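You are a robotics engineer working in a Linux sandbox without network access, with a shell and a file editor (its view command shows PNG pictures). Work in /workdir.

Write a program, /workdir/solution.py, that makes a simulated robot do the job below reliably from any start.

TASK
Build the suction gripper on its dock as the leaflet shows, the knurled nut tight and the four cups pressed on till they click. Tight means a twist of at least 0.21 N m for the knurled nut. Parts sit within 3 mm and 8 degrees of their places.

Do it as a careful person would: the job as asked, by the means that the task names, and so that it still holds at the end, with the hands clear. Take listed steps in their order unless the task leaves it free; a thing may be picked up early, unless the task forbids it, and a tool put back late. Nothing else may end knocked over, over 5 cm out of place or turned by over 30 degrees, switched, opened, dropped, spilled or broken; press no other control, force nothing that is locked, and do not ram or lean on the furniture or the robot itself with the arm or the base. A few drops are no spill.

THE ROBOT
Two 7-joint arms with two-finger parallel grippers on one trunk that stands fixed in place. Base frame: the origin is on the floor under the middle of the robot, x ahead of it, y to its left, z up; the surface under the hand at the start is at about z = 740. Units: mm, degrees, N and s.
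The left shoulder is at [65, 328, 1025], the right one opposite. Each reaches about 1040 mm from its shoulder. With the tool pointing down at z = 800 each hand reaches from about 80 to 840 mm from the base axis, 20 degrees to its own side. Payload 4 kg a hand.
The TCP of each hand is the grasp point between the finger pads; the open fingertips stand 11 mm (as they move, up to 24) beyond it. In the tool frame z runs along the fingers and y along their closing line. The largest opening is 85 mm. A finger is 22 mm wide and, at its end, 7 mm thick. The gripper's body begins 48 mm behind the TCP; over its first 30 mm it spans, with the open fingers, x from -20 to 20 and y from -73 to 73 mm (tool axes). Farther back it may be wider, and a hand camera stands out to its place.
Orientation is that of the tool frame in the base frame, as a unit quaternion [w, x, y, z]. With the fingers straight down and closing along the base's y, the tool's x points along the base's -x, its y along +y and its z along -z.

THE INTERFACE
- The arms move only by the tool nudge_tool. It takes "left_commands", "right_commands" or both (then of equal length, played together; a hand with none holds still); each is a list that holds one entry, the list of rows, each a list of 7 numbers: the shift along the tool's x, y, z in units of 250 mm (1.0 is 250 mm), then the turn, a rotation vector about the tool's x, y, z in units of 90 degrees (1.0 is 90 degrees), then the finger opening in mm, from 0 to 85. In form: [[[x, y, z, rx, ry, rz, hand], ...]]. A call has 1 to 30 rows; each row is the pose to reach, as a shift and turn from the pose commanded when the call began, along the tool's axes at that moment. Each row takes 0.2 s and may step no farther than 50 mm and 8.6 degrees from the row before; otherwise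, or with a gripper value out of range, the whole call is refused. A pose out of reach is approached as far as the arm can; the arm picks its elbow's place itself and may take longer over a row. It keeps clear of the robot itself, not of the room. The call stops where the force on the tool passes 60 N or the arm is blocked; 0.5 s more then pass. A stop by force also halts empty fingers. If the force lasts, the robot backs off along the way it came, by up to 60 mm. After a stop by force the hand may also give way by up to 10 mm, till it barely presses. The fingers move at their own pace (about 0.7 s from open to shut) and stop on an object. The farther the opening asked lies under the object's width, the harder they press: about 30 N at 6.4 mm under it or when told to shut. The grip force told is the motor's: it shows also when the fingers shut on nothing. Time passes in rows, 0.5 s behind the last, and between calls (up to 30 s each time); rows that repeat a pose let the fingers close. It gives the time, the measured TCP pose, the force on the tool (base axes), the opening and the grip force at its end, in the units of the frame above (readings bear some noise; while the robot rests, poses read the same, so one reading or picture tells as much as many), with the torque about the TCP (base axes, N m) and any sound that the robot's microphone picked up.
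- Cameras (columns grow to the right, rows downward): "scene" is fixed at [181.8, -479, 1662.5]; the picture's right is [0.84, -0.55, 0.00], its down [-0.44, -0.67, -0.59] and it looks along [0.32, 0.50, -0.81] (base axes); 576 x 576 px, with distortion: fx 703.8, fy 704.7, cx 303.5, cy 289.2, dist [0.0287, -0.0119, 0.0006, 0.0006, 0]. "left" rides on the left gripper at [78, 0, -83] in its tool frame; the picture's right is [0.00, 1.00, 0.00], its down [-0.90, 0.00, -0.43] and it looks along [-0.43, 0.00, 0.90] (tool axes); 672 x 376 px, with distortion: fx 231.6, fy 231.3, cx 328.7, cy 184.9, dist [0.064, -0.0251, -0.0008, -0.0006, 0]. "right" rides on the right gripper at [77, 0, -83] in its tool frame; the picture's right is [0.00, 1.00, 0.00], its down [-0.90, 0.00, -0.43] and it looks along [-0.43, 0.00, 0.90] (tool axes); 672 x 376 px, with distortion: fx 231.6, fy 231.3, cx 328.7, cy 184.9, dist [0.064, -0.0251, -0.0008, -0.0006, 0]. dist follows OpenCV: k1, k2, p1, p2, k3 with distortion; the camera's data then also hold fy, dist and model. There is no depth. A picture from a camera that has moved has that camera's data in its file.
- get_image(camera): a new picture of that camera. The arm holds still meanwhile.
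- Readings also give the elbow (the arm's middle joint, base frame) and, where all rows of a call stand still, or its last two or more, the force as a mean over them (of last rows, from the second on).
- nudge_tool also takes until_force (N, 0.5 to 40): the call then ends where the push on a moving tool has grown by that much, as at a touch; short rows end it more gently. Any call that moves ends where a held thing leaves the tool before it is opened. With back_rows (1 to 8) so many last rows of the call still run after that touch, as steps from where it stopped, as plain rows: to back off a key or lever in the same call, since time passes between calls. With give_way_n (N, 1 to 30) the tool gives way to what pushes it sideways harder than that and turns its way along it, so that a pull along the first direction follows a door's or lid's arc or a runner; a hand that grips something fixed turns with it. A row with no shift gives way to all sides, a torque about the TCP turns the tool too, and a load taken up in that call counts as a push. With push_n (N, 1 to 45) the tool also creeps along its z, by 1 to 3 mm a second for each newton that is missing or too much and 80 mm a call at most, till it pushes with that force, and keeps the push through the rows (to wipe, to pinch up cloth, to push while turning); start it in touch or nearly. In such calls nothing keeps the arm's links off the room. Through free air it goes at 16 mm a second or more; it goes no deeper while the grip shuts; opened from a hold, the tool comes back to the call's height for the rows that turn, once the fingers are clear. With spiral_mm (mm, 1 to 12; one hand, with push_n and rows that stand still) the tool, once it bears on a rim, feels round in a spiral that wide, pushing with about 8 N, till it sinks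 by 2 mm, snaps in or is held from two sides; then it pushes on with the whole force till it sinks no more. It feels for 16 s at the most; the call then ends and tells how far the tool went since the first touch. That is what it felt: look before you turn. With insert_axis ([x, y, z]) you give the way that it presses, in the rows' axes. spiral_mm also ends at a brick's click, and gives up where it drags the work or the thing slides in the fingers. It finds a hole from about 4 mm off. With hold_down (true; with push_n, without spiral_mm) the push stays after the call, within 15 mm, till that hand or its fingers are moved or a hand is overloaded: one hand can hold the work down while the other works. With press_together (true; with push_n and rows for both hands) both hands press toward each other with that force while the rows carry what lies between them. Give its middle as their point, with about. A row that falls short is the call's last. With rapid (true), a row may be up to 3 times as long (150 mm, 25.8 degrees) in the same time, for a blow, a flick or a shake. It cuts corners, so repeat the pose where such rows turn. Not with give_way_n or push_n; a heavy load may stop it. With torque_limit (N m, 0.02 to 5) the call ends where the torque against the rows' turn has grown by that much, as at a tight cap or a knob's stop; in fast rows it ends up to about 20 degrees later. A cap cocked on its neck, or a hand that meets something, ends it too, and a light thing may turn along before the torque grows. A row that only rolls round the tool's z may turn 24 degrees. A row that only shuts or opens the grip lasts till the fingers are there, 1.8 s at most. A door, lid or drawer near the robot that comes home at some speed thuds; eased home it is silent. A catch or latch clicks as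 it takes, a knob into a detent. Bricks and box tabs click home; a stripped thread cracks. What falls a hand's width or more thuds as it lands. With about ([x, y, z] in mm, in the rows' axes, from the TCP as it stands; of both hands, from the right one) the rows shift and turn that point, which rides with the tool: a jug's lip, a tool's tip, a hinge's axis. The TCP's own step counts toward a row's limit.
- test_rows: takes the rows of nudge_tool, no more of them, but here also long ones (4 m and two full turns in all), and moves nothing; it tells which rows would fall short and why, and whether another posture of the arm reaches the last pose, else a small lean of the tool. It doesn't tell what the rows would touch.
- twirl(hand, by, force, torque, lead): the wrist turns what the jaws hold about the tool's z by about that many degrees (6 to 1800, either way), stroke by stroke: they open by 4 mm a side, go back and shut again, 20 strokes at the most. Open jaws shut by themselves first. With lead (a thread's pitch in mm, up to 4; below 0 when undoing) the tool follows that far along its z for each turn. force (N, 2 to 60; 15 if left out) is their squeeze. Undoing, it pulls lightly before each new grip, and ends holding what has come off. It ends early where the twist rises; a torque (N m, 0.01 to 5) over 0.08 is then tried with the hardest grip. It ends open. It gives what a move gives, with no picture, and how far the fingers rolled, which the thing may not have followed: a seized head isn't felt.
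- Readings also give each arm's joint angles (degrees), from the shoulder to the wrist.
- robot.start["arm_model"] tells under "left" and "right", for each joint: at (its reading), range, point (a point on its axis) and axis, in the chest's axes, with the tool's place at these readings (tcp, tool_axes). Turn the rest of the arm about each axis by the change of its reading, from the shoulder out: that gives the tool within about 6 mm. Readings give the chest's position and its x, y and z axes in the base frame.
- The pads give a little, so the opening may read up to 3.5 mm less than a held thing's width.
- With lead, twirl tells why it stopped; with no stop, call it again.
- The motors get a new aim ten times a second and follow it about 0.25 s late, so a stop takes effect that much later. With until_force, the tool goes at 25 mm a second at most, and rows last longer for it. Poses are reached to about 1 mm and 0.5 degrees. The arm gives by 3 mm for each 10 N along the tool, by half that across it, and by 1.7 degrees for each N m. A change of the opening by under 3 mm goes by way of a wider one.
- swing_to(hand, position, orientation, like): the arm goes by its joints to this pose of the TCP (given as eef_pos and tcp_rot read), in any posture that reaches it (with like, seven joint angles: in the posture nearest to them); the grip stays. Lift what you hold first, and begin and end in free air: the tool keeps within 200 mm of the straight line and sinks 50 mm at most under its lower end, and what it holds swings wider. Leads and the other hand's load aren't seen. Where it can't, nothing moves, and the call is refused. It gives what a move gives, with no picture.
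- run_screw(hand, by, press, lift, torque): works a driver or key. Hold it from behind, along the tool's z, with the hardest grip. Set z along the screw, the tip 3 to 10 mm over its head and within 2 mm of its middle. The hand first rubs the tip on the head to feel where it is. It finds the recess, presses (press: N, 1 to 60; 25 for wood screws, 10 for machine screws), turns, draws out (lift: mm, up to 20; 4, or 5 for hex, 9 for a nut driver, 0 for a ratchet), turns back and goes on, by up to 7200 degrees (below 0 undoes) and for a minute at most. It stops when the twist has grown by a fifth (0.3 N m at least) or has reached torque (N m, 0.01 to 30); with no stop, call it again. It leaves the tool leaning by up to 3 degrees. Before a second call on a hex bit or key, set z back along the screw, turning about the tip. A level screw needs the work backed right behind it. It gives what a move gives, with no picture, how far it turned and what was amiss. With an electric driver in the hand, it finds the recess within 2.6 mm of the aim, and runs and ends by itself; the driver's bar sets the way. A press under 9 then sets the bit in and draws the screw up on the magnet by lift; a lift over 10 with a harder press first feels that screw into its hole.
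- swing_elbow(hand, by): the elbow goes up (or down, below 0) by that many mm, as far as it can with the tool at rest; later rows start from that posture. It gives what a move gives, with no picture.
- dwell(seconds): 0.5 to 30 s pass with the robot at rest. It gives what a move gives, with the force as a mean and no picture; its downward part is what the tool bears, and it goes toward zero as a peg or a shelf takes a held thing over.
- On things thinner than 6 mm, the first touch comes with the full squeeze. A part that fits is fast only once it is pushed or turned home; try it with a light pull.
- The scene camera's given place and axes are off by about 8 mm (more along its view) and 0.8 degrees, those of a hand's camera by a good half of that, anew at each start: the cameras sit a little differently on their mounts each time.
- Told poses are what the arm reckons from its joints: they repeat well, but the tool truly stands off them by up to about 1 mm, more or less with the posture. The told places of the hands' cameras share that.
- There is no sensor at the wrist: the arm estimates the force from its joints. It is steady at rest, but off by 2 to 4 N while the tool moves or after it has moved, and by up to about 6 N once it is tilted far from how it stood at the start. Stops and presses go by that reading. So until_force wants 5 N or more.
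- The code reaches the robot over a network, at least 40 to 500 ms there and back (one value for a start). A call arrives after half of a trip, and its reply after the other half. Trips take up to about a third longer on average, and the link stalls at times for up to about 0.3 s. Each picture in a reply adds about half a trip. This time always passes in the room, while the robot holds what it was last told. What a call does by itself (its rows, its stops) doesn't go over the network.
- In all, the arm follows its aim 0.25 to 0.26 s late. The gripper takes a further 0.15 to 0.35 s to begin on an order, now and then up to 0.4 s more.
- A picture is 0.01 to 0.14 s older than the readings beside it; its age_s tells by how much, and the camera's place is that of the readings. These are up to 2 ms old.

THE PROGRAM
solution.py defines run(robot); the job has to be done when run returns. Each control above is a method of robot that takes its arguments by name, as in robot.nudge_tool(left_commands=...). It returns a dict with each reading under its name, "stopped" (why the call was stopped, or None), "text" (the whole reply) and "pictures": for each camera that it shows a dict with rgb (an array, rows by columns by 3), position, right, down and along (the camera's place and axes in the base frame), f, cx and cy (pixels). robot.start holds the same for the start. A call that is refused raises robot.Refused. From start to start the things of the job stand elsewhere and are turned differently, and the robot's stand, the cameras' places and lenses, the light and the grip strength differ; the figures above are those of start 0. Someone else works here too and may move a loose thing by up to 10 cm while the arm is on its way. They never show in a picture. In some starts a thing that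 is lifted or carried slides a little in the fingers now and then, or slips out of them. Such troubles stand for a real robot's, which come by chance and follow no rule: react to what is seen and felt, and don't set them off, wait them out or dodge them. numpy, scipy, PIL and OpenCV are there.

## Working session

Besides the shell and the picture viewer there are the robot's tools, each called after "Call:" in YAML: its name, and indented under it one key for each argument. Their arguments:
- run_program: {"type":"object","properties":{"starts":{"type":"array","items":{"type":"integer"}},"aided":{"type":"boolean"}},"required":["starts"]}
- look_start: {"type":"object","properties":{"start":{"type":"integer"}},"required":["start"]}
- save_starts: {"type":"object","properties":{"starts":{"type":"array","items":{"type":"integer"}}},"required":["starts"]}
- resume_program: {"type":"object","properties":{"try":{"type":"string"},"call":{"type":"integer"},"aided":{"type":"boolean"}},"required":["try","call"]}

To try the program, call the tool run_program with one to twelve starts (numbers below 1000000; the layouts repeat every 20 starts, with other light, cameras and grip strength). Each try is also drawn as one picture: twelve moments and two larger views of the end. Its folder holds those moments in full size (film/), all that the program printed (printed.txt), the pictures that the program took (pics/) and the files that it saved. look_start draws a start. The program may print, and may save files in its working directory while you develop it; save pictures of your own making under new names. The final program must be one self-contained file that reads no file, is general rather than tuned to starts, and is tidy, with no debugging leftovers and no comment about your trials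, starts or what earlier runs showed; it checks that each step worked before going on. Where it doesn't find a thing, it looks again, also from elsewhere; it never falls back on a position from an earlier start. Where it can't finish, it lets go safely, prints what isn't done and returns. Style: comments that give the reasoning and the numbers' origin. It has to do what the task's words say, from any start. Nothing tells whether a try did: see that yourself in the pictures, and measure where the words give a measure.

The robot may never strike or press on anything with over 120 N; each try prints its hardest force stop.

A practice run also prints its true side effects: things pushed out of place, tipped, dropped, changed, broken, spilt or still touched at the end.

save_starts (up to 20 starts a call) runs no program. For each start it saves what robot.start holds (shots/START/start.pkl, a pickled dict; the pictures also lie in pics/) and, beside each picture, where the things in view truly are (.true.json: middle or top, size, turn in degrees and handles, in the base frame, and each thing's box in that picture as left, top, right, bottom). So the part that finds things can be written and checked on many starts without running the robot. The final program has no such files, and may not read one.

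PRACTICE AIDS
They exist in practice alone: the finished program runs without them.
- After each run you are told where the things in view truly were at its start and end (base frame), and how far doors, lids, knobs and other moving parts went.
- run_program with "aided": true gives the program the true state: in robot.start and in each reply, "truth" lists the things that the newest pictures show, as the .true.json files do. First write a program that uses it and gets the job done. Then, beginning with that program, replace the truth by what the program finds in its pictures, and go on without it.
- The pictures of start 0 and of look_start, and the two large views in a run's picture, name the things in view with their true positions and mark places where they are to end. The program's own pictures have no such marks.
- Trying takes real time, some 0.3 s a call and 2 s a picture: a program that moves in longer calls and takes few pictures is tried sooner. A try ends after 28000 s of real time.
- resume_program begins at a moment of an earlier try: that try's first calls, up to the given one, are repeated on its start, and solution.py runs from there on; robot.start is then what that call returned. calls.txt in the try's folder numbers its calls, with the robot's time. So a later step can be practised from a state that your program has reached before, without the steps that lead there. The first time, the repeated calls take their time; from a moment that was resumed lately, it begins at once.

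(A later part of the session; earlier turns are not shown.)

Call:
run_program:
  starts: [313,316,314,315,312,311,301,303,305,306,318,317]

```text
start 313: the program ran to its end; ended at 965 s after 354 calls; force stops 0; side effects: none; picture: runs/034_start313/film.png
truly, at the start (base frame, mm): marker sleeve middle [681.0, -42.0, 763.0], turned -107.0 degrees; bumper ring middle [446.0, 102.0, 749.0], turned -35.0 degrees; manifold middle [719.0, 363.0, 756.0], turned -170.0 degrees; stem retainer middle [637.0, 103.0, 749.0], turned -143.0 degrees; bronze filter middle [733.0, -405.0, 748.0], turned 91.0 degrees; cup stem middle [606.0, -496.0, 765.0], turned -96.0 degrees; bronze filter middle [501.0, -72.0, 749.0], turned 33.0 degrees; cup stem middle [476.0, 11.0, 765.0], turned 13.0 degrees; bronze filter middle [479.0, -432.0, 749.0], turned 2.0 degrees; cup stem middle [487.0, -239.0, 765.0], turned 30.0 degrees; bronze filter middle [634.0, -461.0, 748.0], turned -180.0 degrees; cup stem middle [464.0, -386.0, 765.0], turned 72.0 degrees; knurled nut middle [404.0, -11.0, 747.0], turned 24.0 degrees; suction cup middle [641.0, -210.0, 772.0], turned -113.0 degrees; suction cup middle [556.0, -139.0, 758.0], turned 58.0 degrees; suction cup middle [749.0, -249.0, 758.0], turned 169.0 degrees
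truly, at the end (base frame, mm): marker sleeve middle [587.0, -50.0, 785.0], turned -108.0 degrees; bumper ring middle [587.0, -49.0, 817.0], turned -35.0 degrees; manifold middle [588.0, -49.0, 844.0], turned -180.0 degrees; stem retainer middle [587.0, -50.0, 877.0], turned -180.0 degrees; cup stem middle [588.0, -101.0, 876.0], turned -94.0 degrees; cup stem middle [639.0, -49.0, 876.0], turned 16.0 degrees; cup stem middle [588.0, 2.0, 876.0], turned 32.0 degrees; cup stem middle [535.0, -50.0, 876.0], turned 71.0 degrees; knurled nut middle [587.0, -50.0, 893.0], turned -11.0 degrees; suction cup middle [535.0, -50.0, 908.0], turned -113.0 degrees; suction cup middle [588.0, 2.0, 908.0], turned 68.0 degrees; suction cup middle [588.0, -101.0, 908.0], turned 169.0 degrees; suction cup middle [639.0, -49.0, 908.0], turned -65.0 degrees; parts board middle [622.0, -305.0, 751.0], turned -90.0 degrees
The gripper is built.

start 316: the program ran to its end; ended at 1052 s after 372 calls; force stops 0; side effects: none; picture: runs/034_start316/film.png
truly, at the start (base frame, mm): marker sleeve middle [668.0, 44.0, 763.0], turned 166.0 degrees; bumper ring middle [370.0, 364.0, 749.0], turned -155.0 degrees; manifold middle [630.0, 459.0, 756.0], turned 58.0 degrees; stem retainer middle [539.0, 269.0, 749.0], turned 176.0 degrees; bronze filter middle [640.0, -36.0, 749.0], turned -83.0 degrees; cup stem middle [378.0, 61.0, 765.0], turned -39.0 degrees; bronze filter middle [455.0, 26.0, 749.0], turned -180.0 degrees; cup stem middle [343.0, -157.0, 765.0], turned 163.0 degrees; bronze filter middle [415.0, 156.0, 749.0], turned 176.0 degrees; cup stem middle [315.0, -306.0, 765.0], turned -10.0 degrees; bronze filter middle [396.0, -234.0, 748.0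], turned -31.0 degrees; cup stem middle [555.0, 50.0, 765.0], turned 17.0 degrees; knurled nut middle [287.0, -2.0, 747.0], turned 55.0 degrees; suction cup middle [234.0, 4.0, 758.0], turned -61.0 degrees; suction cup middle [646.0, -298.0, 758.0], turned 151.0 degrees; suction cup middle [506.0, -90.0, 772.0], turned -170.0 degrees
truly, at the end (base frame, mm): marker sleeve middle [487.0, 100.0, 785.0], turned 163.0 degrees; bumper ring middle [488.0, 100.0, 817.0], turned -156.0 degrees; manifold middle [487.0, 100.0, 844.0], turned 90.0 degrees; stem retainer middle [487.0, 100.0, 877.0], turned -180.0 degrees; cup stem middle [539.0, 100.0, 876.0], turned -37.0 degrees; cup stem middle [487.0, 152.0, 876.0], turned 162.0 degrees; cup stem middle [435.0, 100.0, 876.0], turned -10.0 degrees; cup stem middle [487.0, 48.0, 876.0], turned 18.0 degrees; knurled nut middle [487.0, 100.0, 893.0], turned 23.0 degrees; suction cup middle [487.0, 48.0, 908.0], turned -46.0 degrees; suction cup middle [487.0, 152.0, 908.0], turned 150.0 degrees; suction cup middle [539.0, 100.0, 908.0], turned -170.0 degrees; suction cup middle [435.0, 100.0, 908.0], turned 171.0 degrees
Trying again: the cup slipped out of the fingers.
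The gripper is built.

start 314: the program ran to its end; ended at 1000 s after 341 calls; force stops 0; side effects: none; picture: runs/034_start314/film.png
truly, at the start (base frame, mm): marker sleeve middle [415.0, 162.0, 763.0], turned 2.0 degrees; bumper ring middle [265.0, 180.0, 749.0], turned 59.0 degrees; manifold middle [543.0, 430.0, 756.0], turned -14.0 degrees; stem retainer middle [655.0, 251.0, 749.0], turned -62.0 degrees; bronze filter middle [451.0, -391.0, 749.0], turned 123.0 degrees; cup stem middle [619.0, 21.0, 765.0], turned 112.0 degrees; bronze filter middle [501.0, -300.0, 763.0], turned 84.0 degrees; cup stem middle [363.0, -184.0, 765.0], turned 45.0 degrees; bronze filter middle [540.0, -3.0, 759.0], turned -81.0 degrees; cup stem middle [666.0, -328.0, 765.0], turned -31.0 degrees; bronze filter middle [520.0, -333.0, 763.0], turned 17.0 degrees; cup stem middle [385.0, -338.0, 765.0], turned -170.0 degrees; knurled nut middle [399.0, -56.0, 747.0], turned 5.0 degrees; suction cup middle [603.0, 172.0, 758.0], turned -178.0 degrees; suction cup middle [612.0, 110.0, 758.0], turned -32.0 degrees; suction cup middle [670.0, -268.0, 758.0], turned -44.0 degrees
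truly, at the end (base frame, mm): marker sleeve middle [487.0, 50.0, 785.0], turned 2.0 degrees; bumper ring middle [487.0, 50.0, 817.0], turned 59.0 degrees; manifold middle [487.0, 51.0, 844.0], turned -1.0 degrees; stem retainer middle [487.0, 50.0, 877.0], turned -91.0 degrees; cup stem middle [487.0, -2.0, 876.0], turned 114.0 degrees; cup stem middle [539.0, 50.0, 876.0], turned 44.0 degrees; cup stem middle [435.0, 51.0, 876.0], turned -31.0 degrees; knurled nut middle [487.0, 50.0, 893.0], turned -19.0 degrees; suction cup middle [539.0, 50.0, 908.0], turned -166.0 degrees; suction cup middle [488.0, 103.0, 908.0], turned -32.0 degrees; suction cup middle [487.0, -2.0, 908.0], turned -1.0 degrees
The gripper is built.

start 315: the program ran to its end; ended at 1220 s after 455 calls; force stops 0; side effects: none; picture: runs/034_start315/film.png
truly, at the start (base frame, mm): marker sleeve middle [803.0, 53.0, 763.0], turned 94.0 degrees; bumper ring middle [592.0, 285.0, 749.0], turned 148.0 degrees; manifold middle [505.0, 489.0, 756.0], turned 37.0 degrees; stem retainer middle [745.0, 381.0, 749.0], turned 132.0 degrees; bronze filter middle [618.0, -253.0, 749.0], turned -151.0 degrees; cup stem middle [571.0, -286.0, 765.0], turned 167.0 degrees; bronze filter middle [526.0, 197.0, 749.0], turned -17.0 degrees; cup stem middle [482.0, 88.0, 765.0], turned -177.0 degrees; bronze filter middle [571.0, -99.0, 749.0], turned -90.0 degrees; cup stem middle [720.0, 125.0, 765.0], turned -74.0 degrees; bronze filter middle [797.0, -41.0, 749.0], turned -174.0 degrees; cup stem middle [699.0, -298.0, 765.0], turned -178.0 degrees; knurled nut middle [788.0, 153.0, 747.0], turned 151.0 degrees; suction cup middle [779.0, 197.0, 758.0], turned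 -28.0 degrees; suction cup middle [531.0, -198.0, 758.0], turned -175.0 degrees; suction cup middle [511.0, 28.0, 758.0], turned 147.0 degrees
truly, at the end (base frame, mm): bumper ring middle [637.0, 151.0, 817.0], turned 145.0 degrees; manifold middle [637.0, 150.0, 844.0], turned 0.0 degrees; stem retainer middle [636.0, 150.0, 877.0], turned 90.0 degrees; cup stem middle [585.0, 150.0, 876.0], turned 169.0 degrees; cup stem middle [689.0, 151.0, 876.0], turned -179.0 degrees; cup stem middle [636.0, 203.0, 876.0], turned -75.0 degrees; knurled nut middle [637.0, 150.0, 893.0], turned 93.0 degrees; suction cup middle [689.0, 151.0, 908.0], turned -28.0 degrees; suction cup middle [585.0, 150.0, 908.0], turned -175.0 degrees; suction cup middle [637.0, 98.0, 908.0], turned 89.0 degrees; suction cup middle [636.0, 203.0, 908.0], turned -147.0 degrees
Trying again: the filter is not in the fingers as planned.
Trying again: the nut slipped out of the fingers.
The gripper is built.

start 312: the program ran to its end; ended at 985 s after 354 calls; force stops 0; side effects: none; picture: runs/034_start312/film.png
truly, at the start (base frame, mm): marker sleeve middle [622.0, 234.0, 763.0], turned -107.0 degrees; bumper ring middle [483.0, 342.0, 749.0], turned -116.0 degrees; manifold middle [617.0, 594.0, 756.0], turned 149.0 degrees; stem retainer middle [683.0, 370.0, 749.0], turned -40.0 degrees; bronze filter middle [763.0, -228.0, 749.0], turned -37.0 degrees; cup stem middle [554.0, 298.0, 765.0], turned -36.0 degrees; bronze filter middle [665.0, 179.0, 749.0], turned -174.0 degrees; cup stem middle [628.0, 82.0, 765.0], turned 32.0 degrees; bronze filter middle [560.0, 110.0, 759.0], turned 27.0 degrees; cup stem middle [459.0, 70.0, 765.0], turned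 125.0 degrees; bronze filter middle [750.0, -45.0, 749.0], turned -162.0 degrees; cup stem middle [768.0, 77.0, 765.0], turned -53.0 degrees; knurled nut middle [394.0, 287.0, 747.0], turned 107.0 degrees; suction cup middle [726.0, -291.0, 758.0], turned -26.0 degrees; suction cup middle [740.0, 185.0, 758.0], turned -2.0 degrees; suction cup middle [572.0, -210.0, 772.0], turned -79.0 degrees
truly, at the end (base frame, mm): bumper ring middle [587.0, 150.0, 817.0], turned -118.0 degrees; manifold middle [587.0, 151.0, 844.0], turned -180.0 degrees; stem retainer middle [587.0, 151.0, 877.0], turned 0.0 degrees; cup stem middle [536.0, 151.0, 876.0], turned 21.0 degrees; knurled nut middle [587.0, 150.0, 893.0], turned 81.0 degrees; suction cup middle [536.0, 151.0, 908.0], turned -27.0 degrees; suction cup middle [639.0, 150.0, 908.0], turned -2.0 degrees; suction cup middle [588.0, 203.0, 908.0], turned -79.0 degrees; suction cup middle [587.0, 99.0, 908.0], turned 75.0 degrees
The gripper is built.

start 311: the program ran to its end; ended at 1034 s after 344 calls; force stops 0; side effects: none; picture: runs/034_start311/film.png
truly, at the start (base frame, mm): marker sleeve middle [579.0, 4.0, 763.0], turned 133.0 degrees; bumper ring middle [406.0, 29.0, 749.0], turned -84.0 degrees; manifold middle [439.0, 294.0, 756.0], turned -55.0 degrees; stem retainer middle [624.0, 187.0, 749.0], turned -45.0 degrees; bronze filter middle [501.0, -273.0, 763.0], turned -135.0 degrees; cup stem middle [648.0, -27.0, 765.0], turned -154.0 degrees; bronze filter middle [634.0, -235.0, 749.0], turned -114.0 degrees; cup stem middle [555.0, -133.0, 765.0], turned 95.0 degrees; bronze filter middle [409.0, -297.0, 749.0], turned 123.0 degrees; cup stem middle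 [508.0, -124.0, 765.0], turned -132.0 degrees; bronze filter middle [374.0, -386.0, 749.0], turned -166.0 degrees; cup stem middle [350.0, -455.0, 765.0], turned 59.0 degrees; knurled nut middle [324.0, 94.0, 747.0], turned -108.0 degrees; suction cup middle [662.0, -323.0, 758.0], turned -75.0 degrees; suction cup middle [659.0, -427.0, 758.0], turned 129.0 degrees; suction cup middle [555.0, -510.0, 758.0], turned -28.0 degrees
truly, at the end (base frame, mm): marker sleeve middle [488.0, -50.0, 785.0], turned 134.0 degrees; bumper ring middle [487.0, -50.0, 817.0], turned -85.0 degrees; manifold middle [487.0, -50.0, 844.0], turned -89.0 degrees; stem retainer middle [487.0, -50.0, 877.0], turned -90.0 degrees; cup stem middle [435.0, -51.0, 876.0], turned -149.0 degrees; knurled nut middle [487.0, -50.0, 893.0], turned -130.0 degrees; suction cup middle [486.0, 2.0, 908.0], turned -75.0 degrees; suction cup middle [435.0, -51.0, 908.0], turned 129.0 degrees; suction cup middle [487.0, -101.0, 908.0], turned 16.0 degrees; suction cup middle [538.0, -49.0, 908.0], turned -154.0 degrees; parts board middle [522.0, -305.0, 751.0], turned -90.0 degrees
Trying again: the nut slipped out of the fingers.
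The gripper is built.

start 301: the program ran to its end; ended at 1204 s after 349 calls; force stops 0; side effects: none; picture: runs/034_start301/film.png
truly, at the start (base frame, mm): marker sleeve middle [452.0, -37.0, 763.0], turned 19.0 degrees; bumper ring middle [513.0, 180.0, 749.0], turned -94.0 degrees; manifold middle [599.0, 400.0, 756.0], turned -42.0 degrees; stem retainer middle [726.0, 181.0, 749.0], turned -41.0 degrees; bronze filter middle [653.0, -44.0, 749.0], turned -152.0 degrees; cup stem middle [743.0, -461.0, 765.0], turned -55.0 degrees; bronze filter middle [658.0, -317.0, 763.0], turned 41.0 degrees; cup stem middle [739.0, -70.0, 765.0], turned 2.0 degrees; bronze filter middle [738.0, -407.0, 749.0], turned 151.0 degrees; cup stem middle [758.0, -310.0, 765.0], turned 62.0 degrees; bronze filter middle [618.0, -87.0, 759.0], turned 36.0 degrees; cup stem middle [356.0, -163.0, 765.0], turned -156.0 degrees; knurled nut middle [499.0, 44.0, 747.0], turned -115.0 degrees; suction cup middle [730.0, 15.0, 758.0], turned 74.0 degrees; suction cup middle [649.0, -132.0, 758.0], turned -94.0 degrees; suction cup middle [782.0, -234.0, 758.0], turned -67.0 degrees
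truly, at the end (base frame, mm): marker sleeve middle [587.0, -50.0, 785.0], turned 17.0 degrees; bumper ring middle [588.0, -49.0, 817.0], turned -96.0 degrees; manifold middle [587.0, -49.0, 844.0], turned -92.0 degrees; stem retainer middle [587.0, -49.0, 877.0], turned -93.0 degrees; cup stem middle [535.0, -48.0, 876.0], turned -58.0 degrees; cup stem middle [639.0, -52.0, 876.0], turned 0.0 degrees; cup stem middle [589.0, 3.0, 876.0], turned -157.0 degrees; knurled nut middle [587.0, -50.0, 893.0], turned -140.0 degrees; suction cup middle [585.0, -101.0, 908.0], turned 74.0 degrees; suction cup middle [589.0, 3.0, 908.0], turned -83.0 degrees; suction cup middle [535.0, -48.0, 908.0], turned -68.0 degrees; suction cup middle [639.0, -52.0, 908.0], turned 3.0 degrees; parts board middle [622.0, -305.0, 751.0], turned -90.0 degrees
The gripper is built.

start 303: the program ran to its end; ended at 951 s after 277 calls; force stops 0; side effects: none; picture: runs/034_start303/film.png
truly, at the start (base frame, mm): marker sleeve middle [655.0, 160.0, 763.0], turned -149.0 degrees; bumper ring middle [347.0, 26.0, 749.0], turned 56.0 degrees; manifold middle [425.0, 460.0, 756.0], turned -61.0 degrees; stem retainer middle [637.0, 307.0, 749.0], turned -54.0 degrees; bronze filter middle [617.0, -307.0, 749.0], turned 98.0 degrees; cup stem middle [686.0, 76.0, 765.0], turned 42.0 degrees; bronze filter middle [386.0, -198.0, 749.0], turned -70.0 degrees; cup stem middle [710.0, -304.0, 765.0], turned 23.0 degrees; bronze filter middle [581.0, -145.0, 763.0], turned 162.0 degrees; cup stem middle [417.0, -342.0, 765.0], turned 80.0 degrees; bronze filter middle [390.0, -89.0, 749.0], turned 172.0 degrees; cup stem middle [599.0, 54.0, 765.0], turned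 -115.0 degrees; knurled nut middle [377.0, 172.0, 747.0], turned 95.0 degrees; suction cup middle [567.0, -353.0, 758.0], turned 163.0 degrees; suction cup middle [670.0, -123.0, 758.0], turned 116.0 degrees; suction cup middle [400.0, -275.0, 758.0], turned -9.0 degrees
truly, at the end (base frame, mm): marker sleeve middle [487.0, 100.0, 785.0], turned -149.0 degrees; bumper ring middle [487.0, 100.0, 817.0], turned 54.0 degrees; manifold middle [487.0, 100.0, 844.0], turned -91.0 degrees; stem retainer middle [487.0, 99.0, 877.0], turned -92.0 degrees; cup stem middle [486.0, 47.0, 876.0], turned 24.0 degrees; cup stem middle [489.0, 152.0, 876.0], turned 79.0 degrees; cup stem middle [539.0, 98.0, 876.0], turned -116.0 degrees; knurled nut middle [487.0, 100.0, 893.0], turned 64.0 degrees; suction cup middle [567.0, -353.0, 758.0], turned 163.0 degrees; suction cup middle [670.0, -123.0, 758.0], turned 116.0 degrees; suction cup middle [400.0, -275.0, 758.0], turned -9.0 degrees; suction cup middle [437.0, -135.0, 772.0], turned -78.0 degrees
Trying again: the manifold slipped out of the fingers.
Stopped: the nut does not get tight.
Not done: 1 x nut, 4 x cup

start 305: the program ran to its end; ended at 951 s after 334 calls; force stops 0; side effects: none; picture: runs/034_start305/film.png
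truly, at the start (base frame, mm): marker sleeve middle [621.0, 51.0, 763.0], turned -112.0 degrees; bumper ring middle [710.0, 100.0, 749.0], turned 153.0 degrees; manifold middle [416.0, 124.0, 756.0], turned -151.0 degrees; stem retainer middle [601.0, 437.0, 749.0], turned -172.0 degrees; bronze filter middle [705.0, 17.0, 749.0], turned -133.0 degrees; cup stem middle [370.0, -106.0, 765.0], turned 103.0 degrees; bronze filter middle [432.0, -51.0, 749.0], turned 13.0 degrees; cup stem middle [486.0, -44.0, 751.0], turned 178.0 degrees; bronze filter middle [675.0, -70.0, 749.0], turned -115.0 degrees; cup stem middle [704.0, -151.0, 765.0], turned -175.0 degrees; bronze filter middle [718.0, -326.0, 749.0], turned -159.0 degrees; cup stem middle [416.0, -231.0, 765.0], turned 79.0 degrees; knurled nut middle [658.0, 190.0, 747.0], turned -65.0 degrees; suction cup middle [730.0, -37.0, 758.0], turned 104.0 degrees; suction cup middle [597.0, -248.0, 772.0], turned -74.0 degrees; suction cup middle [552.0, -371.0, 758.0], turned 146.0 degrees
truly, at the end (base frame, mm): marker sleeve middle [538.0, 50.0, 785.0], turned -114.0 degrees; bumper ring middle [537.0, 50.0, 817.0], turned 151.0 degrees; manifold middle [537.0, 50.0, 844.0], turned -180.0 degrees; stem retainer middle [538.0, 51.0, 877.0], turned -180.0 degrees; cup stem middle [537.0, 102.0, 876.0], turned 99.0 degrees; cup stem middle [589.0, 50.0, 876.0], turned 45.0 degrees; cup stem middle [538.0, -2.0, 876.0], turned -171.0 degrees; cup stem middle [486.0, 50.0, 876.0], turned 79.0 degrees; knurled nut middle [537.0, 50.0, 893.0], turned -95.0 degrees; suction cup middle [538.0, -2.0, 908.0], turned 104.0 degrees; suction cup middle [486.0, 50.0, 908.0], turned -74.0 degrees; suction cup middle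 [537.0, 102.0, 908.0], turned 146.0 degrees; suction cup middle [589.0, 50.0, 908.0], turned -52.0 degrees
Trying again: the filter is not in the fingers as planned.
The gripper is built.

start 306: the program ran to its end; ended at 1023 s after 350 calls; force stops 0; side effects: none; picture: runs/034_start306/film.png
truly, at the start (base frame, mm): marker sleeve middle [627.0, 139.0, 763.0], turned 152.0 degrees; bumper ring middle [524.0, 232.0, 749.0], turned 46.0 degrees; manifold middle [567.0, 577.0, 756.0], turned -119.0 degrees; stem retainer middle [527.0, 377.0, 749.0], turned -78.0 degrees; bronze filter middle [620.0, -62.0, 763.0], turned 32.0 degrees; cup stem middle [392.0, 19.0, 765.0], turned -25.0 degrees; bronze filter middle [416.0, 136.0, 749.0], turned -41.0 degrees; cup stem middle [425.0, 116.0, 750.0], turned -119.0 degrees; bronze filter middle [527.0, -97.0, 763.0], turned -153.0 degrees; cup stem middle [372.0, -132.0, 765.0], turned -24.0 degrees; bronze filter middle [689.0, -76.0, 749.0], turned 152.0 degrees; cup stem middle [679.0, -187.0, 765.0], turned -82.0 degrees; knurled nut middle [638.0, 220.0, 747.0], turned -147.0 degrees; suction cup middle [542.0, -286.0, 758.0], turned -72.0 degrees; suction cup middle [537.0, 46.0, 758.0], turned -176.0 degrees; suction cup middle [444.0, -256.0, 758.0], turned 35.0 degrees
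truly, at the end (base frame, mm): marker sleeve middle [537.0, 150.0, 785.0], turned 148.0 degrees; bumper ring middle [538.0, 150.0, 817.0], turned 26.0 degrees; manifold middle [538.0, 150.0, 844.0], turned -91.0 degrees; stem retainer middle [538.0, 150.0, 877.0], turned -91.0 degrees; cup stem middle [536.0, 98.0, 876.0], turned 92.0 degrees; cup stem middle [538.0, 202.0, 876.0], turned -26.0 degrees; cup stem middle [485.0, 150.0, 876.0], turned -81.0 degrees; knurled nut middle [537.0, 150.0, 893.0], turned -177.0 degrees; suction cup middle [538.0, 202.0, 908.0], turned -73.0 degrees; suction cup middle [536.0, 98.0, 908.0], turned -168.0 degrees; suction cup middle [485.0, 150.0, 908.0], turned 35.0 degrees; suction cup middle [590.0, 150.0, 908.0], turned 53.0 degrees
The gripper is built.

start 318: the program ran to its end; ended at 944 s after 337 calls; force stops 0; side effects: none; picture: runs/034_start318/film.png
truly, at the start (base frame, mm): marker sleeve middle [383.0, 139.0, 763.0], turned -143.0 degrees; bumper ring middle [626.0, 25.0, 749.0], turned 174.0 degrees; manifold middle [444.0, 422.0, 756.0], turned 120.0 degrees; stem retainer middle [654.0, 255.0, 749.0], turned 38.0 degrees; bronze filter middle [542.0, -140.0, 763.0], turned 137.0 degrees; cup stem middle [700.0, -17.0, 765.0], turned -130.0 degrees; bronze filter middle [612.0, -286.0, 763.0], turned -87.0 degrees; cup stem middle [417.0, -120.0, 765.0], turned 171.0 degrees; bronze filter middle [541.0, -369.0, 749.0], turned 62.0 degrees; cup stem middle [711.0, -162.0, 765.0], turned 127.0 degrees; bronze filter middle [590.0, -176.0, 763.0], turned -83.0 degrees; cup stem middle [510.0, -30.0, 765.0], turned 82.0 degrees; knurled nut middle [614.0, 113.0, 747.0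], turned 18.0 degrees; suction cup middle [514.0, 174.0, 758.0], turned 66.0 degrees; suction cup middle [650.0, -391.0, 758.0], turned -45.0 degrees; suction cup middle [425.0, 2.0, 758.0], turned -20.0 degrees
truly, at the end (base frame, mm): bumper ring middle [537.0, 50.0, 817.0], turned 172.0 degrees; manifold middle [537.0, 51.0, 844.0], turned 90.0 degrees; stem retainer middle [536.0, 50.0, 877.0], turned -1.0 degrees; cup stem middle [589.0, 50.0, 876.0], turned 171.0 degrees; cup stem middle [485.0, 51.0, 876.0], turned 83.0 degrees; knurled nut middle [537.0, 50.0, 893.0], turned -26.0 degrees; suction cup middle [537.0, -1.0, 908.0], turned 163.0 degrees; suction cup middle [538.0, 102.0, 908.0], turned -45.0 degrees; suction cup middle [589.0, 50.0, 908.0], turned -20.0 degrees; suction cup middle [485.0, 51.0, 908.0], turned 17.0 degrees
Trying again: the cup slipped out of the fingers.
The gripper is built.

start 317: the program ran to its end; ended at 977 s after 305 calls; force stops 0; side effects: none; picture: runs/034_start317/film.png
truly, at the start (base frame, mm): marker sleeve middle [345.0, 13.0, 763.0], turned -18.0 degrees; bumper ring middle [453.0, 184.0, 749.0], turned -83.0 degrees; manifold middle [445.0, 408.0, 756.0], turned 147.0 degrees; stem retainer middle [589.0, 126.0, 749.0], turned 161.0 degrees; bronze filter middle [570.0, -17.0, 749.0], turned -42.0 degrees; cup stem middle [445.0, -90.0, 765.0], turned 43.0 degrees; bronze filter middle [384.0, -255.0, 749.0], turned -146.0 degrees; cup stem middle [375.0, -94.0, 765.0], turned 67.0 degrees; bronze filter middle [543.0, -267.0, 763.0], turned -59.0 degrees; cup stem middle [553.0, -80.0, 765.0], turned 123.0 degrees; bronze filter middle [626.0, -71.0, 749.0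], turned -162.0 degrees; cup stem middle [251.0, -208.0, 765.0], turned 52.0 degrees; knurled nut middle [661.0, -171.0, 747.0], turned -74.0 degrees; suction cup middle [660.0, -388.0, 758.0], turned -30.0 degrees; suction cup middle [592.0, -318.0, 772.0], turned -17.0 degrees; suction cup middle [566.0, -432.0, 758.0], turned 122.0 degrees
truly, at the end (base frame, mm): marker sleeve middle [487.0, 0.0, 785.0], turned -11.0 degrees; bumper ring middle [486.0, 0.0, 817.0], turned -82.0 degrees; manifold middle [487.0, 0.0, 844.0], turned 89.0 degrees; stem retainer middle [487.0, -1.0, 877.0], turned 179.0 degrees; cup stem middle [486.0, -53.0, 876.0], turned 45.0 degrees; cup stem middle [538.0, -1.0, 876.0], turned 66.0 degrees; cup stem middle [435.0, 1.0, 876.0], turned 122.0 degrees; cup stem middle [487.0, 52.0, 876.0], turned 45.0 degrees; knurled nut middle [487.0, 0.0, 893.0], turned -113.0 degrees; suction cup middle [486.0, -53.0, 908.0], turned -30.0 degrees; suction cup middle [435.0, 1.0, 908.0], turned -17.0 degrees; suction cup middle [487.0, 52.0, 908.0], turned 122.0 degrees; suction cup middle [538.0, -1.0, 908.0], turned 53.0 degrees; parts board middle [522.0, -255.0, 751.0], turned -90.0 degrees
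The gripper is built.
```

```bash
cd /workdir; ls runs/034_start303; cat runs/034_start303/printed.txt; tail -40 runs/034_start303/calls.txt | cut -c1-260; ls src; grep -n "tight" src/*.py
```

```text
calls.txt
film
film.png
pics
printed.txt
solution.py
Trying again: the manifold slipped out of the fingers.
Stopped: the nut does not get tight.
Not done: 1 x nut, 4 x cup
238 721.4 s twirl
239 722.6 s nudge_tool
240 801.1 s twirl
241 802.3 s nudge_tool
242 880.0 s twirl
243 881.6 s nudge_tool
244 883.9 s twirl
245 885.1 s nudge_tool
246 887.4 s twirl
247 888.6 s nudge_tool
248 890.9 s twirl
249 892.1 s nudge_tool
250 894.4 s twirl
251 895.6 s nudge_tool
252 897.9 s twirl
253 899.1 s nudge_tool
254 901.4 s twirl
255 902.6 s nudge_tool
256 904.9 s twirl
257 906.1 s nudge_tool
258 908.4 s twirl
259 909.6 s nudge_tool
260 913.9 s nudge_tool
261 918.7 s nudge_tool
262 921.4 s swing_elbow
263 921.7 s get_image
264 925.7 s nudge_tool
265 926.8 s swing_elbow
266 929.5 s nudge_tool
267 929.8 s get_image
268 935.0 s nudge_tool
269 937.2 s swing_elbow
270 937.5 s get_image
271 940.4 s nudge_tool
272 941.5 s swing_elbow
273 941.8 s get_image
274 943.9 s nudge_tool
275 945.0 s swing_elbow
276 949.2 s nudge_tool
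277 951.0 s swing_elbow
00_head.py
10_geometry.py
15_hand.py
20_view.py
25_parts.py
30_finding.py
40_arm.py
50_planning.py
60_job.py
src/00_head.py:4:four ports, the retainer over the stems, the knurled nut onto the rod till it is tight, and a cup onto each stem
src/50_planning.py:209:                tight, rise = terrain.fit(hand_points(hand, pick.hold.opening, pick.hold.width), most_rise)
src/50_planning.py:210:                if tight < np.inf:
src/50_planning.py:211:                    yield cost + tight, hand.shifted(rise * Z)
src/50_planning.py:293:        """A plan that gets a part out of a tight spot or an odd posture and onto a free spot.
src/60_job.py:362:    def tighten(self, seated):
src/60_job.py:363:        """Runs the nut down and tightens it. Returns whether the wrist has felt the torque, and then once more."""
src/60_job.py:393:        fastened tells whether a cup has clicked or the nut has been tightened.
src/60_job.py:399:            raise Trouble("the nut got tight before it was down")
src/60_job.py:442:        if step.kind == "nut" and not self.tighten(seated):
src/60_job.py:443:            raise Trouble("the nut does not get tight")
```

View /workdir/runs/034_start303/film.png

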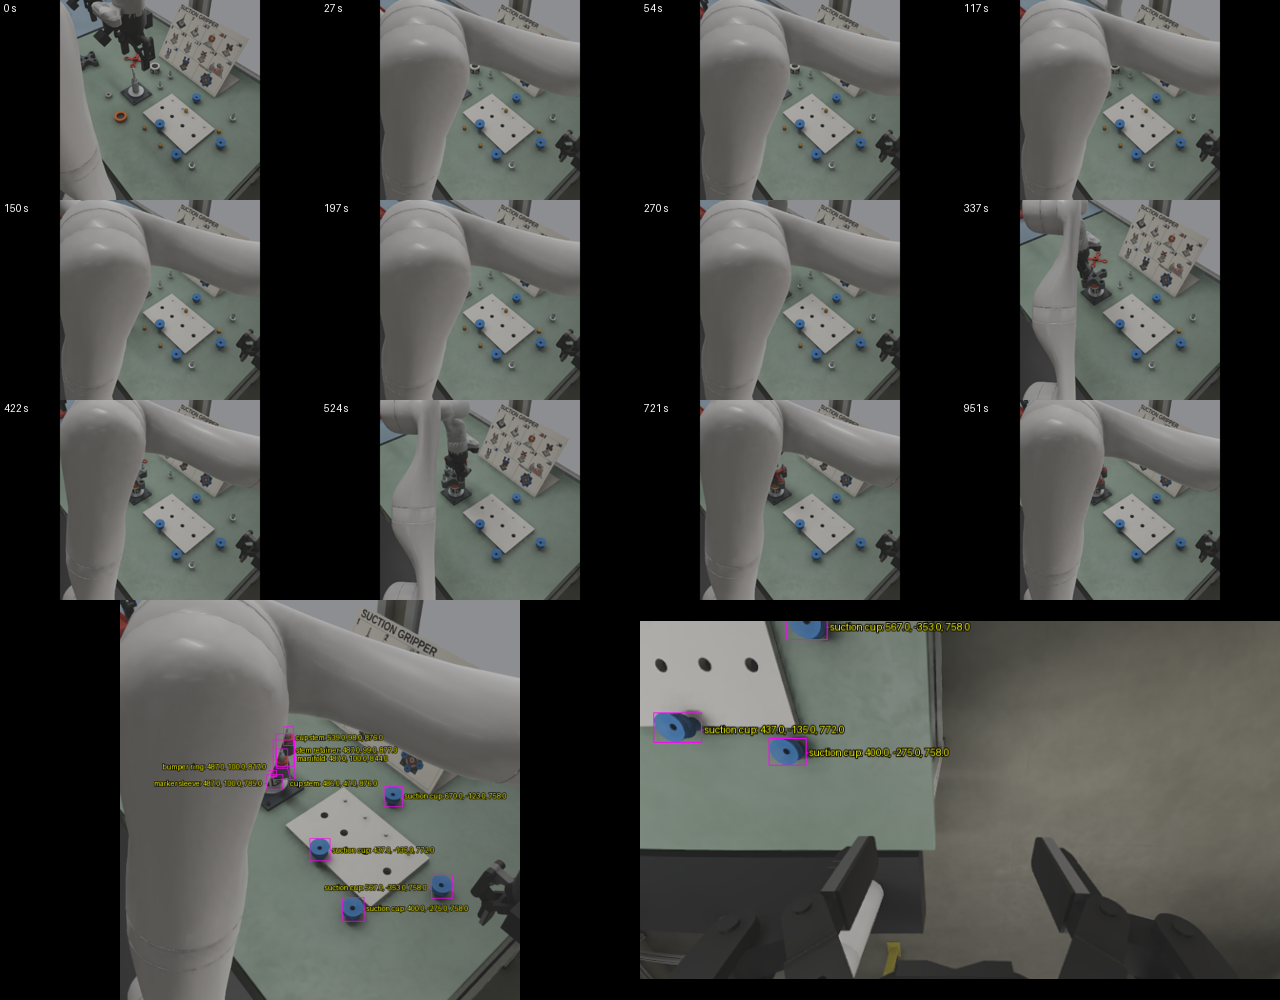

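```bash
cd /workdir; sed -n 215,245p runs/034_start303/calls.txt | cut -c1-200; sed -n 300,480p src/60_job.py
```

```text
215 553.0 s nudge_tool
216 554.4 s nudge_tool
217 554.8 s get_image
218 557.8 s nudge_tool
219 561.4 s nudge_tool
220 561.7 s get_image
221 564.7 s nudge_tool
222 569.1 s nudge_tool
223 570.5 s nudge_tool
224 572.7 s nudge_tool
225 573.0 s get_image
226 578.4 s nudge_tool
227 578.7 s get_image
228 580.7 s nudge_tool
229 584.9 s nudge_tool
230 586.3 s nudge_tool
231 586.6 s get_image
232 590.4 s nudge_tool
233 590.7 s get_image
234 593.0 s nudge_tool
235 594.8 s nudge_tool
236 658.6 s twirl
237 659.8 s nudge_tool
238 721.4 s twirl
239 722.6 s nudge_tool
240 801.1 s twirl
241 802.3 s nudge_tool
242 880.0 s twirl
243 881.6 s nudge_tool
244 883.9 s twirl
245 885.1 s nudge_tool
            plan = None
        hand = hand_points(put, self.pick.hold.opening, self.pick.hold.width)
        rise = max(TABLE + 0.3 - Thing(kind, put * self.held).foot, Terrain(self.room.things).rise(hand, 2) - 1)
        arm.move(put.shifted(rise * Z), pace=4, rest=1, until_force=TOUCH)
        there = Thing(kind, arm.measured() * self.held)
        tilt = min(LOOKS[kind].tilts, key=lambda tilt: abs(tilt - there.pose.tilt))
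        there = self.room.replace(None, Thing(kind, resting(solid, there.middle, tipped(there.yaw, tilt), TABLE)))
        self.let_go(arm, self.pick.hold.opening)
        self.room.update(arm.look(), there)
        self.search((kind,), [there.middle])

    # ------------------------------------------------------------ putting a part on the dock

    def aim(self, plan):
        """Brings the part over its seat and sees both in one picture.

        Returns the plan, made anew if the part has slid, and the hand's pose that has the part on its seat.
        """
        step = plan.step
        for _ in range(4):
            view = self.carry(plan, plan.put.shifted((TABLE + step.entry + 12 - (plan.put * self.held).p[2]) * Z))
            slid = self.see_in_hand(view)
            if slid < 3.5:
                seat = self.room.refit_gripper(view, step, [Thing(step.kind, view.hand * self.held)])
                seat, R = seat or self.room.seat(step), view.hand.R
                if step.kind not in ROUND:
                    R = turn(Z, wrap(seat.yaw - (view.hand * self.held).yaw, 90)) @ R
                return plan, Pose(seat.p - R @ self.held.p, R)
            self.accept_hold()
            lean = upright_lean(self.held)
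            plan = slid < np.inf and abs(lean) < (3 if step.kind == "nut" else 35) and self.planner.seating(
                self.pick._replace(hand=view.hand), lean, step, Terrain(self.room.things))
            if not plan:
                break
        raise Hitch(f"the {step.kind} has slid in the fingers")

    def lower(self, plan, seated, feel):
        """Lowers the part as far as it is to be held, feeling round for its hole if asked to.

        Returns whether it got there. A cup that stays on the barb's ridge, 7 mm up, is pressed home later.
        """
        arm, step = self.pick.arm, plan.step
        short = max((plan.put * self.pick.hold.part).p[2] - TABLE - step.seat, LET_GO.get(step.kind, 0))
        beyond = 3 if step.kind == "cup" else 0

        def down_to(leeway):
            off = arm.measured().p - seated.p - short * Z
            return norm(off[:2]) < 5 and -8 < off[2] < leeway

        arm.heard.discard("snap")
        arm.move(seated.shifted((step.entry - step.seat + 4) * Z), pace=5, rest=1)
        for force in (TOUCH, TOUCH + 6):
            arm.move(seated.shifted((short - beyond) * Z), pace=2.5, until_force=force)
            self.check_held(plan)
            if "snap" in arm.heard if step.kind == "cup" else down_to(3):
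                return True
        leeway = {"nut": 4, "cup": 8.5}.get(step.kind, 3)
        if feel and not down_to(leeway):
            arm.move(rest=2, push_n=12, spiral_mm=4, insert_axis=(-arm.pose.R[2]).tolist())
            self.check_held(plan)
        return down_to(leeway)

    def tighten(self, seated):
        """Runs the nut down and tightens it. Returns whether the wrist has felt the torque, and then once more."""
        arm, height, felt = self.pick.arm, LET_GO["nut"], 0
        for torque in NUT_TORQUES:
            arm.call(self.robot.twirl, hand=arm.side, by=1080 if height else 360, force=15, torque=torque, lead=PITCH)
            arm.pose, arm.gap = arm.measured(), arm.opening
            felt += "rose to the torque" in arm.reply["text"]
            if felt == 2:
                return True
            # The hand creeps up or down from stroke to stroke, so it is set back to the nut's height.
            height = max(height - PITCH * arm.reply["fingers rolled"] / 360, 0)
            arm.move(Pose(at_height(arm.pose.p, seated.p[2] + height), arm.pose.R), pace=2.5, rest=1)
        return False

    def press_cup(self, step):
        """Presses on the cup's top with the fingertips nearly shut. Returns whether it is down."""
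        top = self.room.seat(step)(SHAPES["cup"].height * Z)
        poses = [Pose(top - fingertips(8) * R[:, 2], R)
                 for R in (pointing(yaw, lean) for lean in (0, 12) for yaw in range(-60, 61, 30))]
        arm, down = min(itertools.product(self.arms, poses),
                        key=lambda way: Planner.effort(*way) + yaw_and_lean(way[1])[1] / 12)
        self.go(arm, down.shifted(25 * Z), 8)
        arm.heard.discard("snap")
        arm.move(down.shifted(-6 * Z), pace=2.5, until_force=20)
        pressed = "snap" in arm.heard or arm.measured().p[2] < down.p[2] + 2
        self.let_go(arm, 8)
        return pressed

    def settle(self, step, height, fastened):
        """Deals with a part that is seen at this height over its seat. One that is lodged counts as loose again.

        fastened tells whether a cup has clicked or the nut has been tightened.
        """
        if step.kind == "cup":
            if not fastened and not self.press_cup(step):
                raise Trouble("a cup does not click")
        elif step.kind == "nut" and fastened and height > 6:
            raise Trouble("the nut got tight before it was down")
        elif height > 6 or step.kind == "nut" and not fastened:
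            self.room.things.append(Thing(step.kind, self.room.seat(step).shifted(height * Z)))
            return
        self.room.mount(step)

    def inspect(self, arm, step):
        """Looks whether the part that has just been let go is home."""
        fastened = step.kind == "nut" or step.kind == "cup" and "snap" in arm.heard
        height = self.room.height_over_seat(arm.look(), step)
        if height is None and not fastened:
            self.search((step.kind,), [self.room.seat(step).p])
        # A part that went on as it should and is nowhere else to be found is there after all.
        if self.room.missing(step.kind):
            self.settle(step, height or 0.0, fastened)

    def check_gripper(self):
        """Looks at the ports from above. A part that a second look misses too is to be put on again."""
        room = self.room
        view = self.view_of_gripper(room.one("dock").middle)
        for arm in self.arms:
            arm.heard.discard("thud")
        room.update(view)
        for step in reversed(STEPS):
            if not room.exposed(step) or room.height_over_seat(view, step) is not None:
                continue
            second = self.view_of_gripper(room.seat(step).p)
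            if room.height_over_seat(second, step) is None:
                room.replace(room.mounted.pop(step), None)
                room.discover_missing([view, second])
                self.search((step.kind,))
                if room.missing(step.kind):
                    room.mount(step)

    def insert(self, plan):
        """Puts the part in hand on the dock, lets go, and makes sure that it is home."""
        arm, step, opening = self.pick.arm, plan.step, self.pick.hold.opening
        for attempt in range(3):
            plan, seated = self.aim(plan)
            if self.lower(plan, seated, feel=attempt > 0):
                break
        else:
            raise Hitch(f"the {step.kind} does not go on")
        if step.kind == "nut" and not self.tighten(seated):
            raise Trouble("the nut does not get tight")
        self.let_go(arm, opening)
        self.inspect(arm, step)
        if step not in self.room.mounted:
            raise Hitch(f"the {step.kind} is not on its seat")

    # ------------------------------------------------------------ step by step

    def next_plan(self, step):
        """The next move towards the step, planned from a close look at the part that is to be taken."""
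        plan = None
        for looks in range(6):
            if not any(part.kind == step.kind for part in self.room.loose()):
                self.search((step.kind,))
            plan = plan or self.planner.next_move(step)
            if not plan:
                for arm in self.arms:
                    arm.barred.clear()
                for part in self.room.loose():
                    if part.kind == step.kind and part in self.room.things:
                        self.look_over(part.middle, part)
                self.search(ZONES)
                raise Hitch(f"no {step.kind} is to be seen where a hand can get at it")
            pick = plan.pick
            self.sight(pick)
            plan = self.planner.revised(plan)
            # A look from where the hand will grip is the surest, so a changed plan gets another.
            if plan and (looks >= 2 or plan.pick.arm is pick.arm and apart(plan.pick.hand.p, pick.arm.pose.p) < 30
                         and norm(turn_between(plan.pick.hand.R, pick.hand.R)) < 50):
                return plan
        raise Hitch(f"the pictures of the {pick.part.kind} do not agree")

    def do(self, step):
        """Makes one move towards the step: takes a part and puts it on the dock or on a better spot."""
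        plan = self.next_plan(step)
        self.take(plan.pick)
        (self.insert if plan.step else self.set_down)(plan)
```

```bash
cd /workdir; cat dev/dbg.py; cat dev/build.sh; grep -n "NUT\|TORQUE\|TIGHT" src/*.py; for d in runs/034_start*; do echo $d $(grep -c twirl $d/calls.txt); done
```

```text
import pickle,time,sys,traceback,json
np.set_printoptions(precision=2,suppress=True,linewidth=200)
AB={'marker sleeve':'sleeve','bumper ring':'ring','manifold':'manifold','stem retainer':'retainer','bronze filter':'filter','cup stem':'stem','knurled nut':'nut','suction cup':'cup'}
class D: fits=[]; states=0; n=0; t=0; calls=0; truth=None; log=open('log.txt','w'); t0=time.time(); job=None
def log(*a):
    print('%6.1f c%d'%(D.t,D.calls),*a,file=D.log,flush=True)
class Spy:
    def __init__(s,robot): s.robot=robot; s.start=robot.start; s.Refused=robot.Refused
    def __getattr__(s,name):
        f=getattr(s.robot,name)
        def g(**k):
            if D.t>2700: raise SystemError('too long')
            r=f(**k); D.calls+=1; D.t=r.get('t',D.t)
            if name=='get_image': D.P=r['pictures'][k['camera']]; D.truth=r.get('truth')
            elif name!='test_rows':
                side=k.get('hand') or ('left' if 'left_commands' in k else 'right')
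                ex={a:b for a,b in r.items() if not a.startswith(('left','right','chest','stopped')) and a not in('t','text','pictures','truth')}
                if r['stopped'] or ex or 'short' in r['text'] or name not in('nudge_tool','swing_to') or (len(k)>1 and name!='swing_to'):
                    log('     ',name,{a:b for a,b in k.items() if a in('until_force','push_n','spiral_mm','by')},np.array(r[side+'_eef_pos']),'F',np.array(r[side+'_force']),'gap',r[side+'_finger_gap'],'j',np.round(r[side+'_joint angles']).astype(int),ex or '',(r['stopped'] or '').replace('the force on the tool changed by as much as was asked','FELT').split(';')[0][:150],[l[:200] for l in r['text'].split('\n') if 'short' in l or 'spiral' in l or 'twist' in l] or '')
            return r
        return g
_view=Arm.view
def _view_and_save(self,P):
    v=_view(self,P); D.n+=1; Q=dict(P); Q['rgb']=cv2.imencode('.png',np.asarray(Q['rgb']))[1]; j=D.job
    Q.update(gap=v.gap,hand=(v.hand.p,v.hand.R),camera=(self.camera.p,self.camera.R),tint=self.tint,side=self.side,truth=D.truth,
             things=[(t.kind,t.pose.p,t.pose.R) for t in j.room.things],mounted={tuple(s):j.room.things.index(t) for s,t in j.room.mounted.items()},twist=j.room.twist,
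             held=j.held and (j.pick.part.kind,j.held.p,j.held.R,j.pick.hold.contact,j.pick.hold.width))
    v.name='v%03d'%D.n; pickle.dump(Q,open(v.name+'.pkl','wb')); log('   look',v.name,self.side,v.hand.p,'gap',v.gap)
    return v
Arm.view=_view_and_save
_fit=fit_edges
def fit_edges(*a,**k):
    r=_fit(*a,**k); D.fits=D.fits[-20:]+[r]; return r
def true_of(t):
    c=[u for u in D.truth or [] if AB.get(u['name'])==t.kind]
    u=min(c,key=lambda u:norm(np.array(u['centre'])-t.middle),default=None)
    return '' if u is None or (t.kind=='cup' and len(c)<4 and norm(np.array(u['centre'])-t.middle)>45) else 'TRUE %s tilt %s err %s'%(u['centre'],u['tilt'],(t.middle-u['centre']).round(1))
def desc(t): return '%s %s tilt %.1f yaw %.1f m%.2f'%(t.kind,t.middle.round(1),t.pose.tilt,t.yaw,t.merit)
def wrapm(cls,name,before=None,after=None):
    f=getattr(cls,name)
    def g(self,*a,**k):
        t0=time.time(); b=before(self,*a,**k) if before else None
        r=f(self,*a,**k)
        if after: after(self,r,b,time.time()-t0,*a,**k)
        return r
    setattr(cls,name,g)
def showplan(self,plan,b,dt,step):
    if not plan: return log('PLAN none',step)
    k=plan.pick; y,l=yaw_and_lean(k.hand); y2,l2=yaw_and_lean(plan.put); e=Thing(k.part.kind,plan.put*k.hold.part)
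    log('PLAN %s %s %s t%.0f c%.1f/%.1f y%.0f l%.0f w%.0f tip%.1f -> %s y%.0f l%.0f (%.1fs)'%(k.arm.side[0],k.part.kind,k.part.middle.round(1),k.part.pose.tilt,k.cost,plan.cost,wrap(y),l,k.hold.width,k.hold.part.local(fingertips(k.hold.width)*Z)[2],'port %s +%.1f'%(step.port,e.foot-740-plan.step.seat) if plan.step else '%s t%.0f +%.1f'%(e.middle[:2].round(),e.pose.tilt,e.foot-740),wrap(y2),l2,dt))
wrapm(Planner,'next_move',None,showplan)
wrapm(Planner,'revised',None,lambda self,p,b,dt,old:showplan(self,p,b,dt,old.step))
def upd(self,r,b,dt,view,part=None):
    for t in self.things:
        if t not in b:
            o=min((u for u in b if u.kind==t.kind),key=lambda u:apart(u.middle,t.middle),default=None)
            if o is None or o is part or apart(o.middle,t.middle)>3 or abs(o.pose.tilt-t.pose.tilt)>10: log('    now',desc(t),'moved %.1f'%apart(o.middle,t.middle) if o else 'new',true_of(t))
    for o in b:
        if o not in self.things and not any(t.kind==o.kind and apart(t.middle,o.middle)<6 for t in self.things): log('    GONE',desc(o),true_of(o))
wrapm(Room,'update',lambda self,*a,**k:list(self.things),upd)
def inhand(self,r,b,dt,view,lifted=True):
    t=Thing(self.pick.part.kind,view.hand*self.held); (x,s1),(y,s2)=D.fits[:2]; log('    in hand %.1f'%r,x.round(1),'%.2f'%s1,y.round(1),'%.2f'%s2,true_of(t))
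wrapm(Job,'see_in_hand',lambda *a,**k:D.fits.clear(),inhand)
wrapm(Room,'refit_gripper',lambda self,v,step,f:(D.fits.clear(),self.seat(step))[1],lambda self,r,b,dt,v,step,f:log('    seat',r and (r.p.round(1),(r.p-b.p).round(1),'yaw %.1f twist %.1f'%(r.yaw,self.twist)),'s%.2f'%D.fits[0][1]))
wrapm(Room,'height_over_seat',None,lambda self,r,b,dt,v,step:log('    HOME' if r is not None and r<6 else '    NOT HOME',step.kind,r,np.hstack(D.fits[-1]) if len(D.fits[-1][0])==3 else '',true_of(Thing(step.kind,self.seat(step)))))
wrapm(Job,'lower',None,lambda self,r,b,dt,plan,seated,feel:log('  lower' if r else '  LOWER FAILED',plan.step.kind,'off',self.pick and self.pick.arm.measured().p-seated.p))
wrapm(Room,'confirm',lambda self,v,k,l:self.one(k[0]),lambda self,r,b,dt,v,k,l:log('  confirm',desc(b),'->',desc(self.one(k[0])),'%.0fs'%dt))
wrapm(Arm,'untwist',lambda self:log('UNTWIST',self.read('joint angles')))
_print=print
def print(*a,**k):
    if 'file' not in k: log('PRINT',*a)
    _print(*a,**k)
wrapm(Job,'search',lambda self,kinds,first=(),groups=None:[k for k in kinds if self.room.missing(k)] and log('SEARCH',[k for k in kinds if self.room.missing(k)]))
def surveyed(self,r,b,dt):
    for a in self.arms: log(a.side,a.camera.p-CAMERA.p,turn_between(CAMERA.R,a.camera.R),a.tint)
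    for t in self.room.things: log('  ',desc(t))
    log('survey real %.0f s'%dt)
wrapm(Job,'survey',None,surveyed)
def save_state(self,step):
    r=self.room; pp=lambda P:(P.p,P.R); log('==== STEP',STEPS.index(step),tuple(step),'real %.0f'%(time.time()-D.t0))
    pickle.dump(dict(step=STEPS.index(step),calls=D.calls,t=D.t,inland=r.inland,twist=r.twist,things=[(t.kind,pp(t.pose),t.merit) for t in r.things],mounted={STEPS.index(s):r.things.index(t) for s,t in r.mounted.items()},
        arms=[dict(shoulder=a.shoulder,offset=a.offset,pose=pp(a.pose),gap=a.gap,camera=pp(a.camera),told_camera=pp(a.told_camera),tint=a.tint) for a in self.arms]),open('state%03d.pkl'%(D.calls if D.states else 0),'wb')); D.states+=(1)
wrapm(Job,'do',save_state)
wrapm(Job,'check_gripper',lambda self:log('CHECK'))
RESUME=None
_init=Job.__init__
def _init2(self,robot):
    D.job=self
    if RESUME:
        st=pickle.load(open('/workdir/start0_state.pkl' if 0 else RESUME,'rb')); s0=pickle.load(open('/workdir/shots/0/start.pkl','rb'))
        robot.start=dict(robot.start,arm_model=s0['arm_model'],pictures=s0['pictures'])
    _init(self,Spy(robot))
    if RESUME:
        r=self.room; r.inland,r.twist=st['inland'],st['twist']
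        for k,p,m in st['things']: r.things.append(Thing(k,Pose(*p))); r.things[-1].merit=m
        r.mounted={STEPS[i]:r.things[j] for i,j in st['mounted'].items()}; D.calls=st['calls']
        for a,d in zip(self.arms,st['arms']):
            for k,v in d.items(): setattr(a,k,Pose(*v) if isinstance(v,tuple) else v)
        self.survey=lambda:None
Job.__init__=_init2
_run=run
def run(robot):
    try: _run(robot)
    except Exception: log(traceback.format_exc()); print(traceback.format_exc().strip().split('\n')[-1][:150])
    log('END real %.0f cpu %.0f'%(time.time()-D.t0,time.process_time()))
#!/bin/bash
# build.sh [extra dev files]: concatenates src/*.py (and extras) into solution.py
cd /workdir; python3 - "$@" <<'P'
import glob,sys
parts=[open(f).read().strip('\n') for f in sorted(glob.glob('src/*.py'))+sys.argv[1:]]
open('solution.py','w').write('\n\n\n'.join(parts)+'\n')
compile(open('solution.py').read(),'solution.py','exec')
P
src/60_job.py:12:NUT_TORQUES = [0.35] * 5 + [0.3] * 2 + [0.25] * 2 + [0.22] * 3
src/60_job.py:365:        for torque in NUT_TORQUES:
runs/034_start301 8
runs/034_start303 12
runs/034_start305 4
runs/034_start306 4
runs/034_start311 4
runs/034_start312 4
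runs/034_start313 4
runs/034_start314 4
runs/034_start315 4
runs/034_start316 4
runs/034_start317 4
runs/034_start318 4
```

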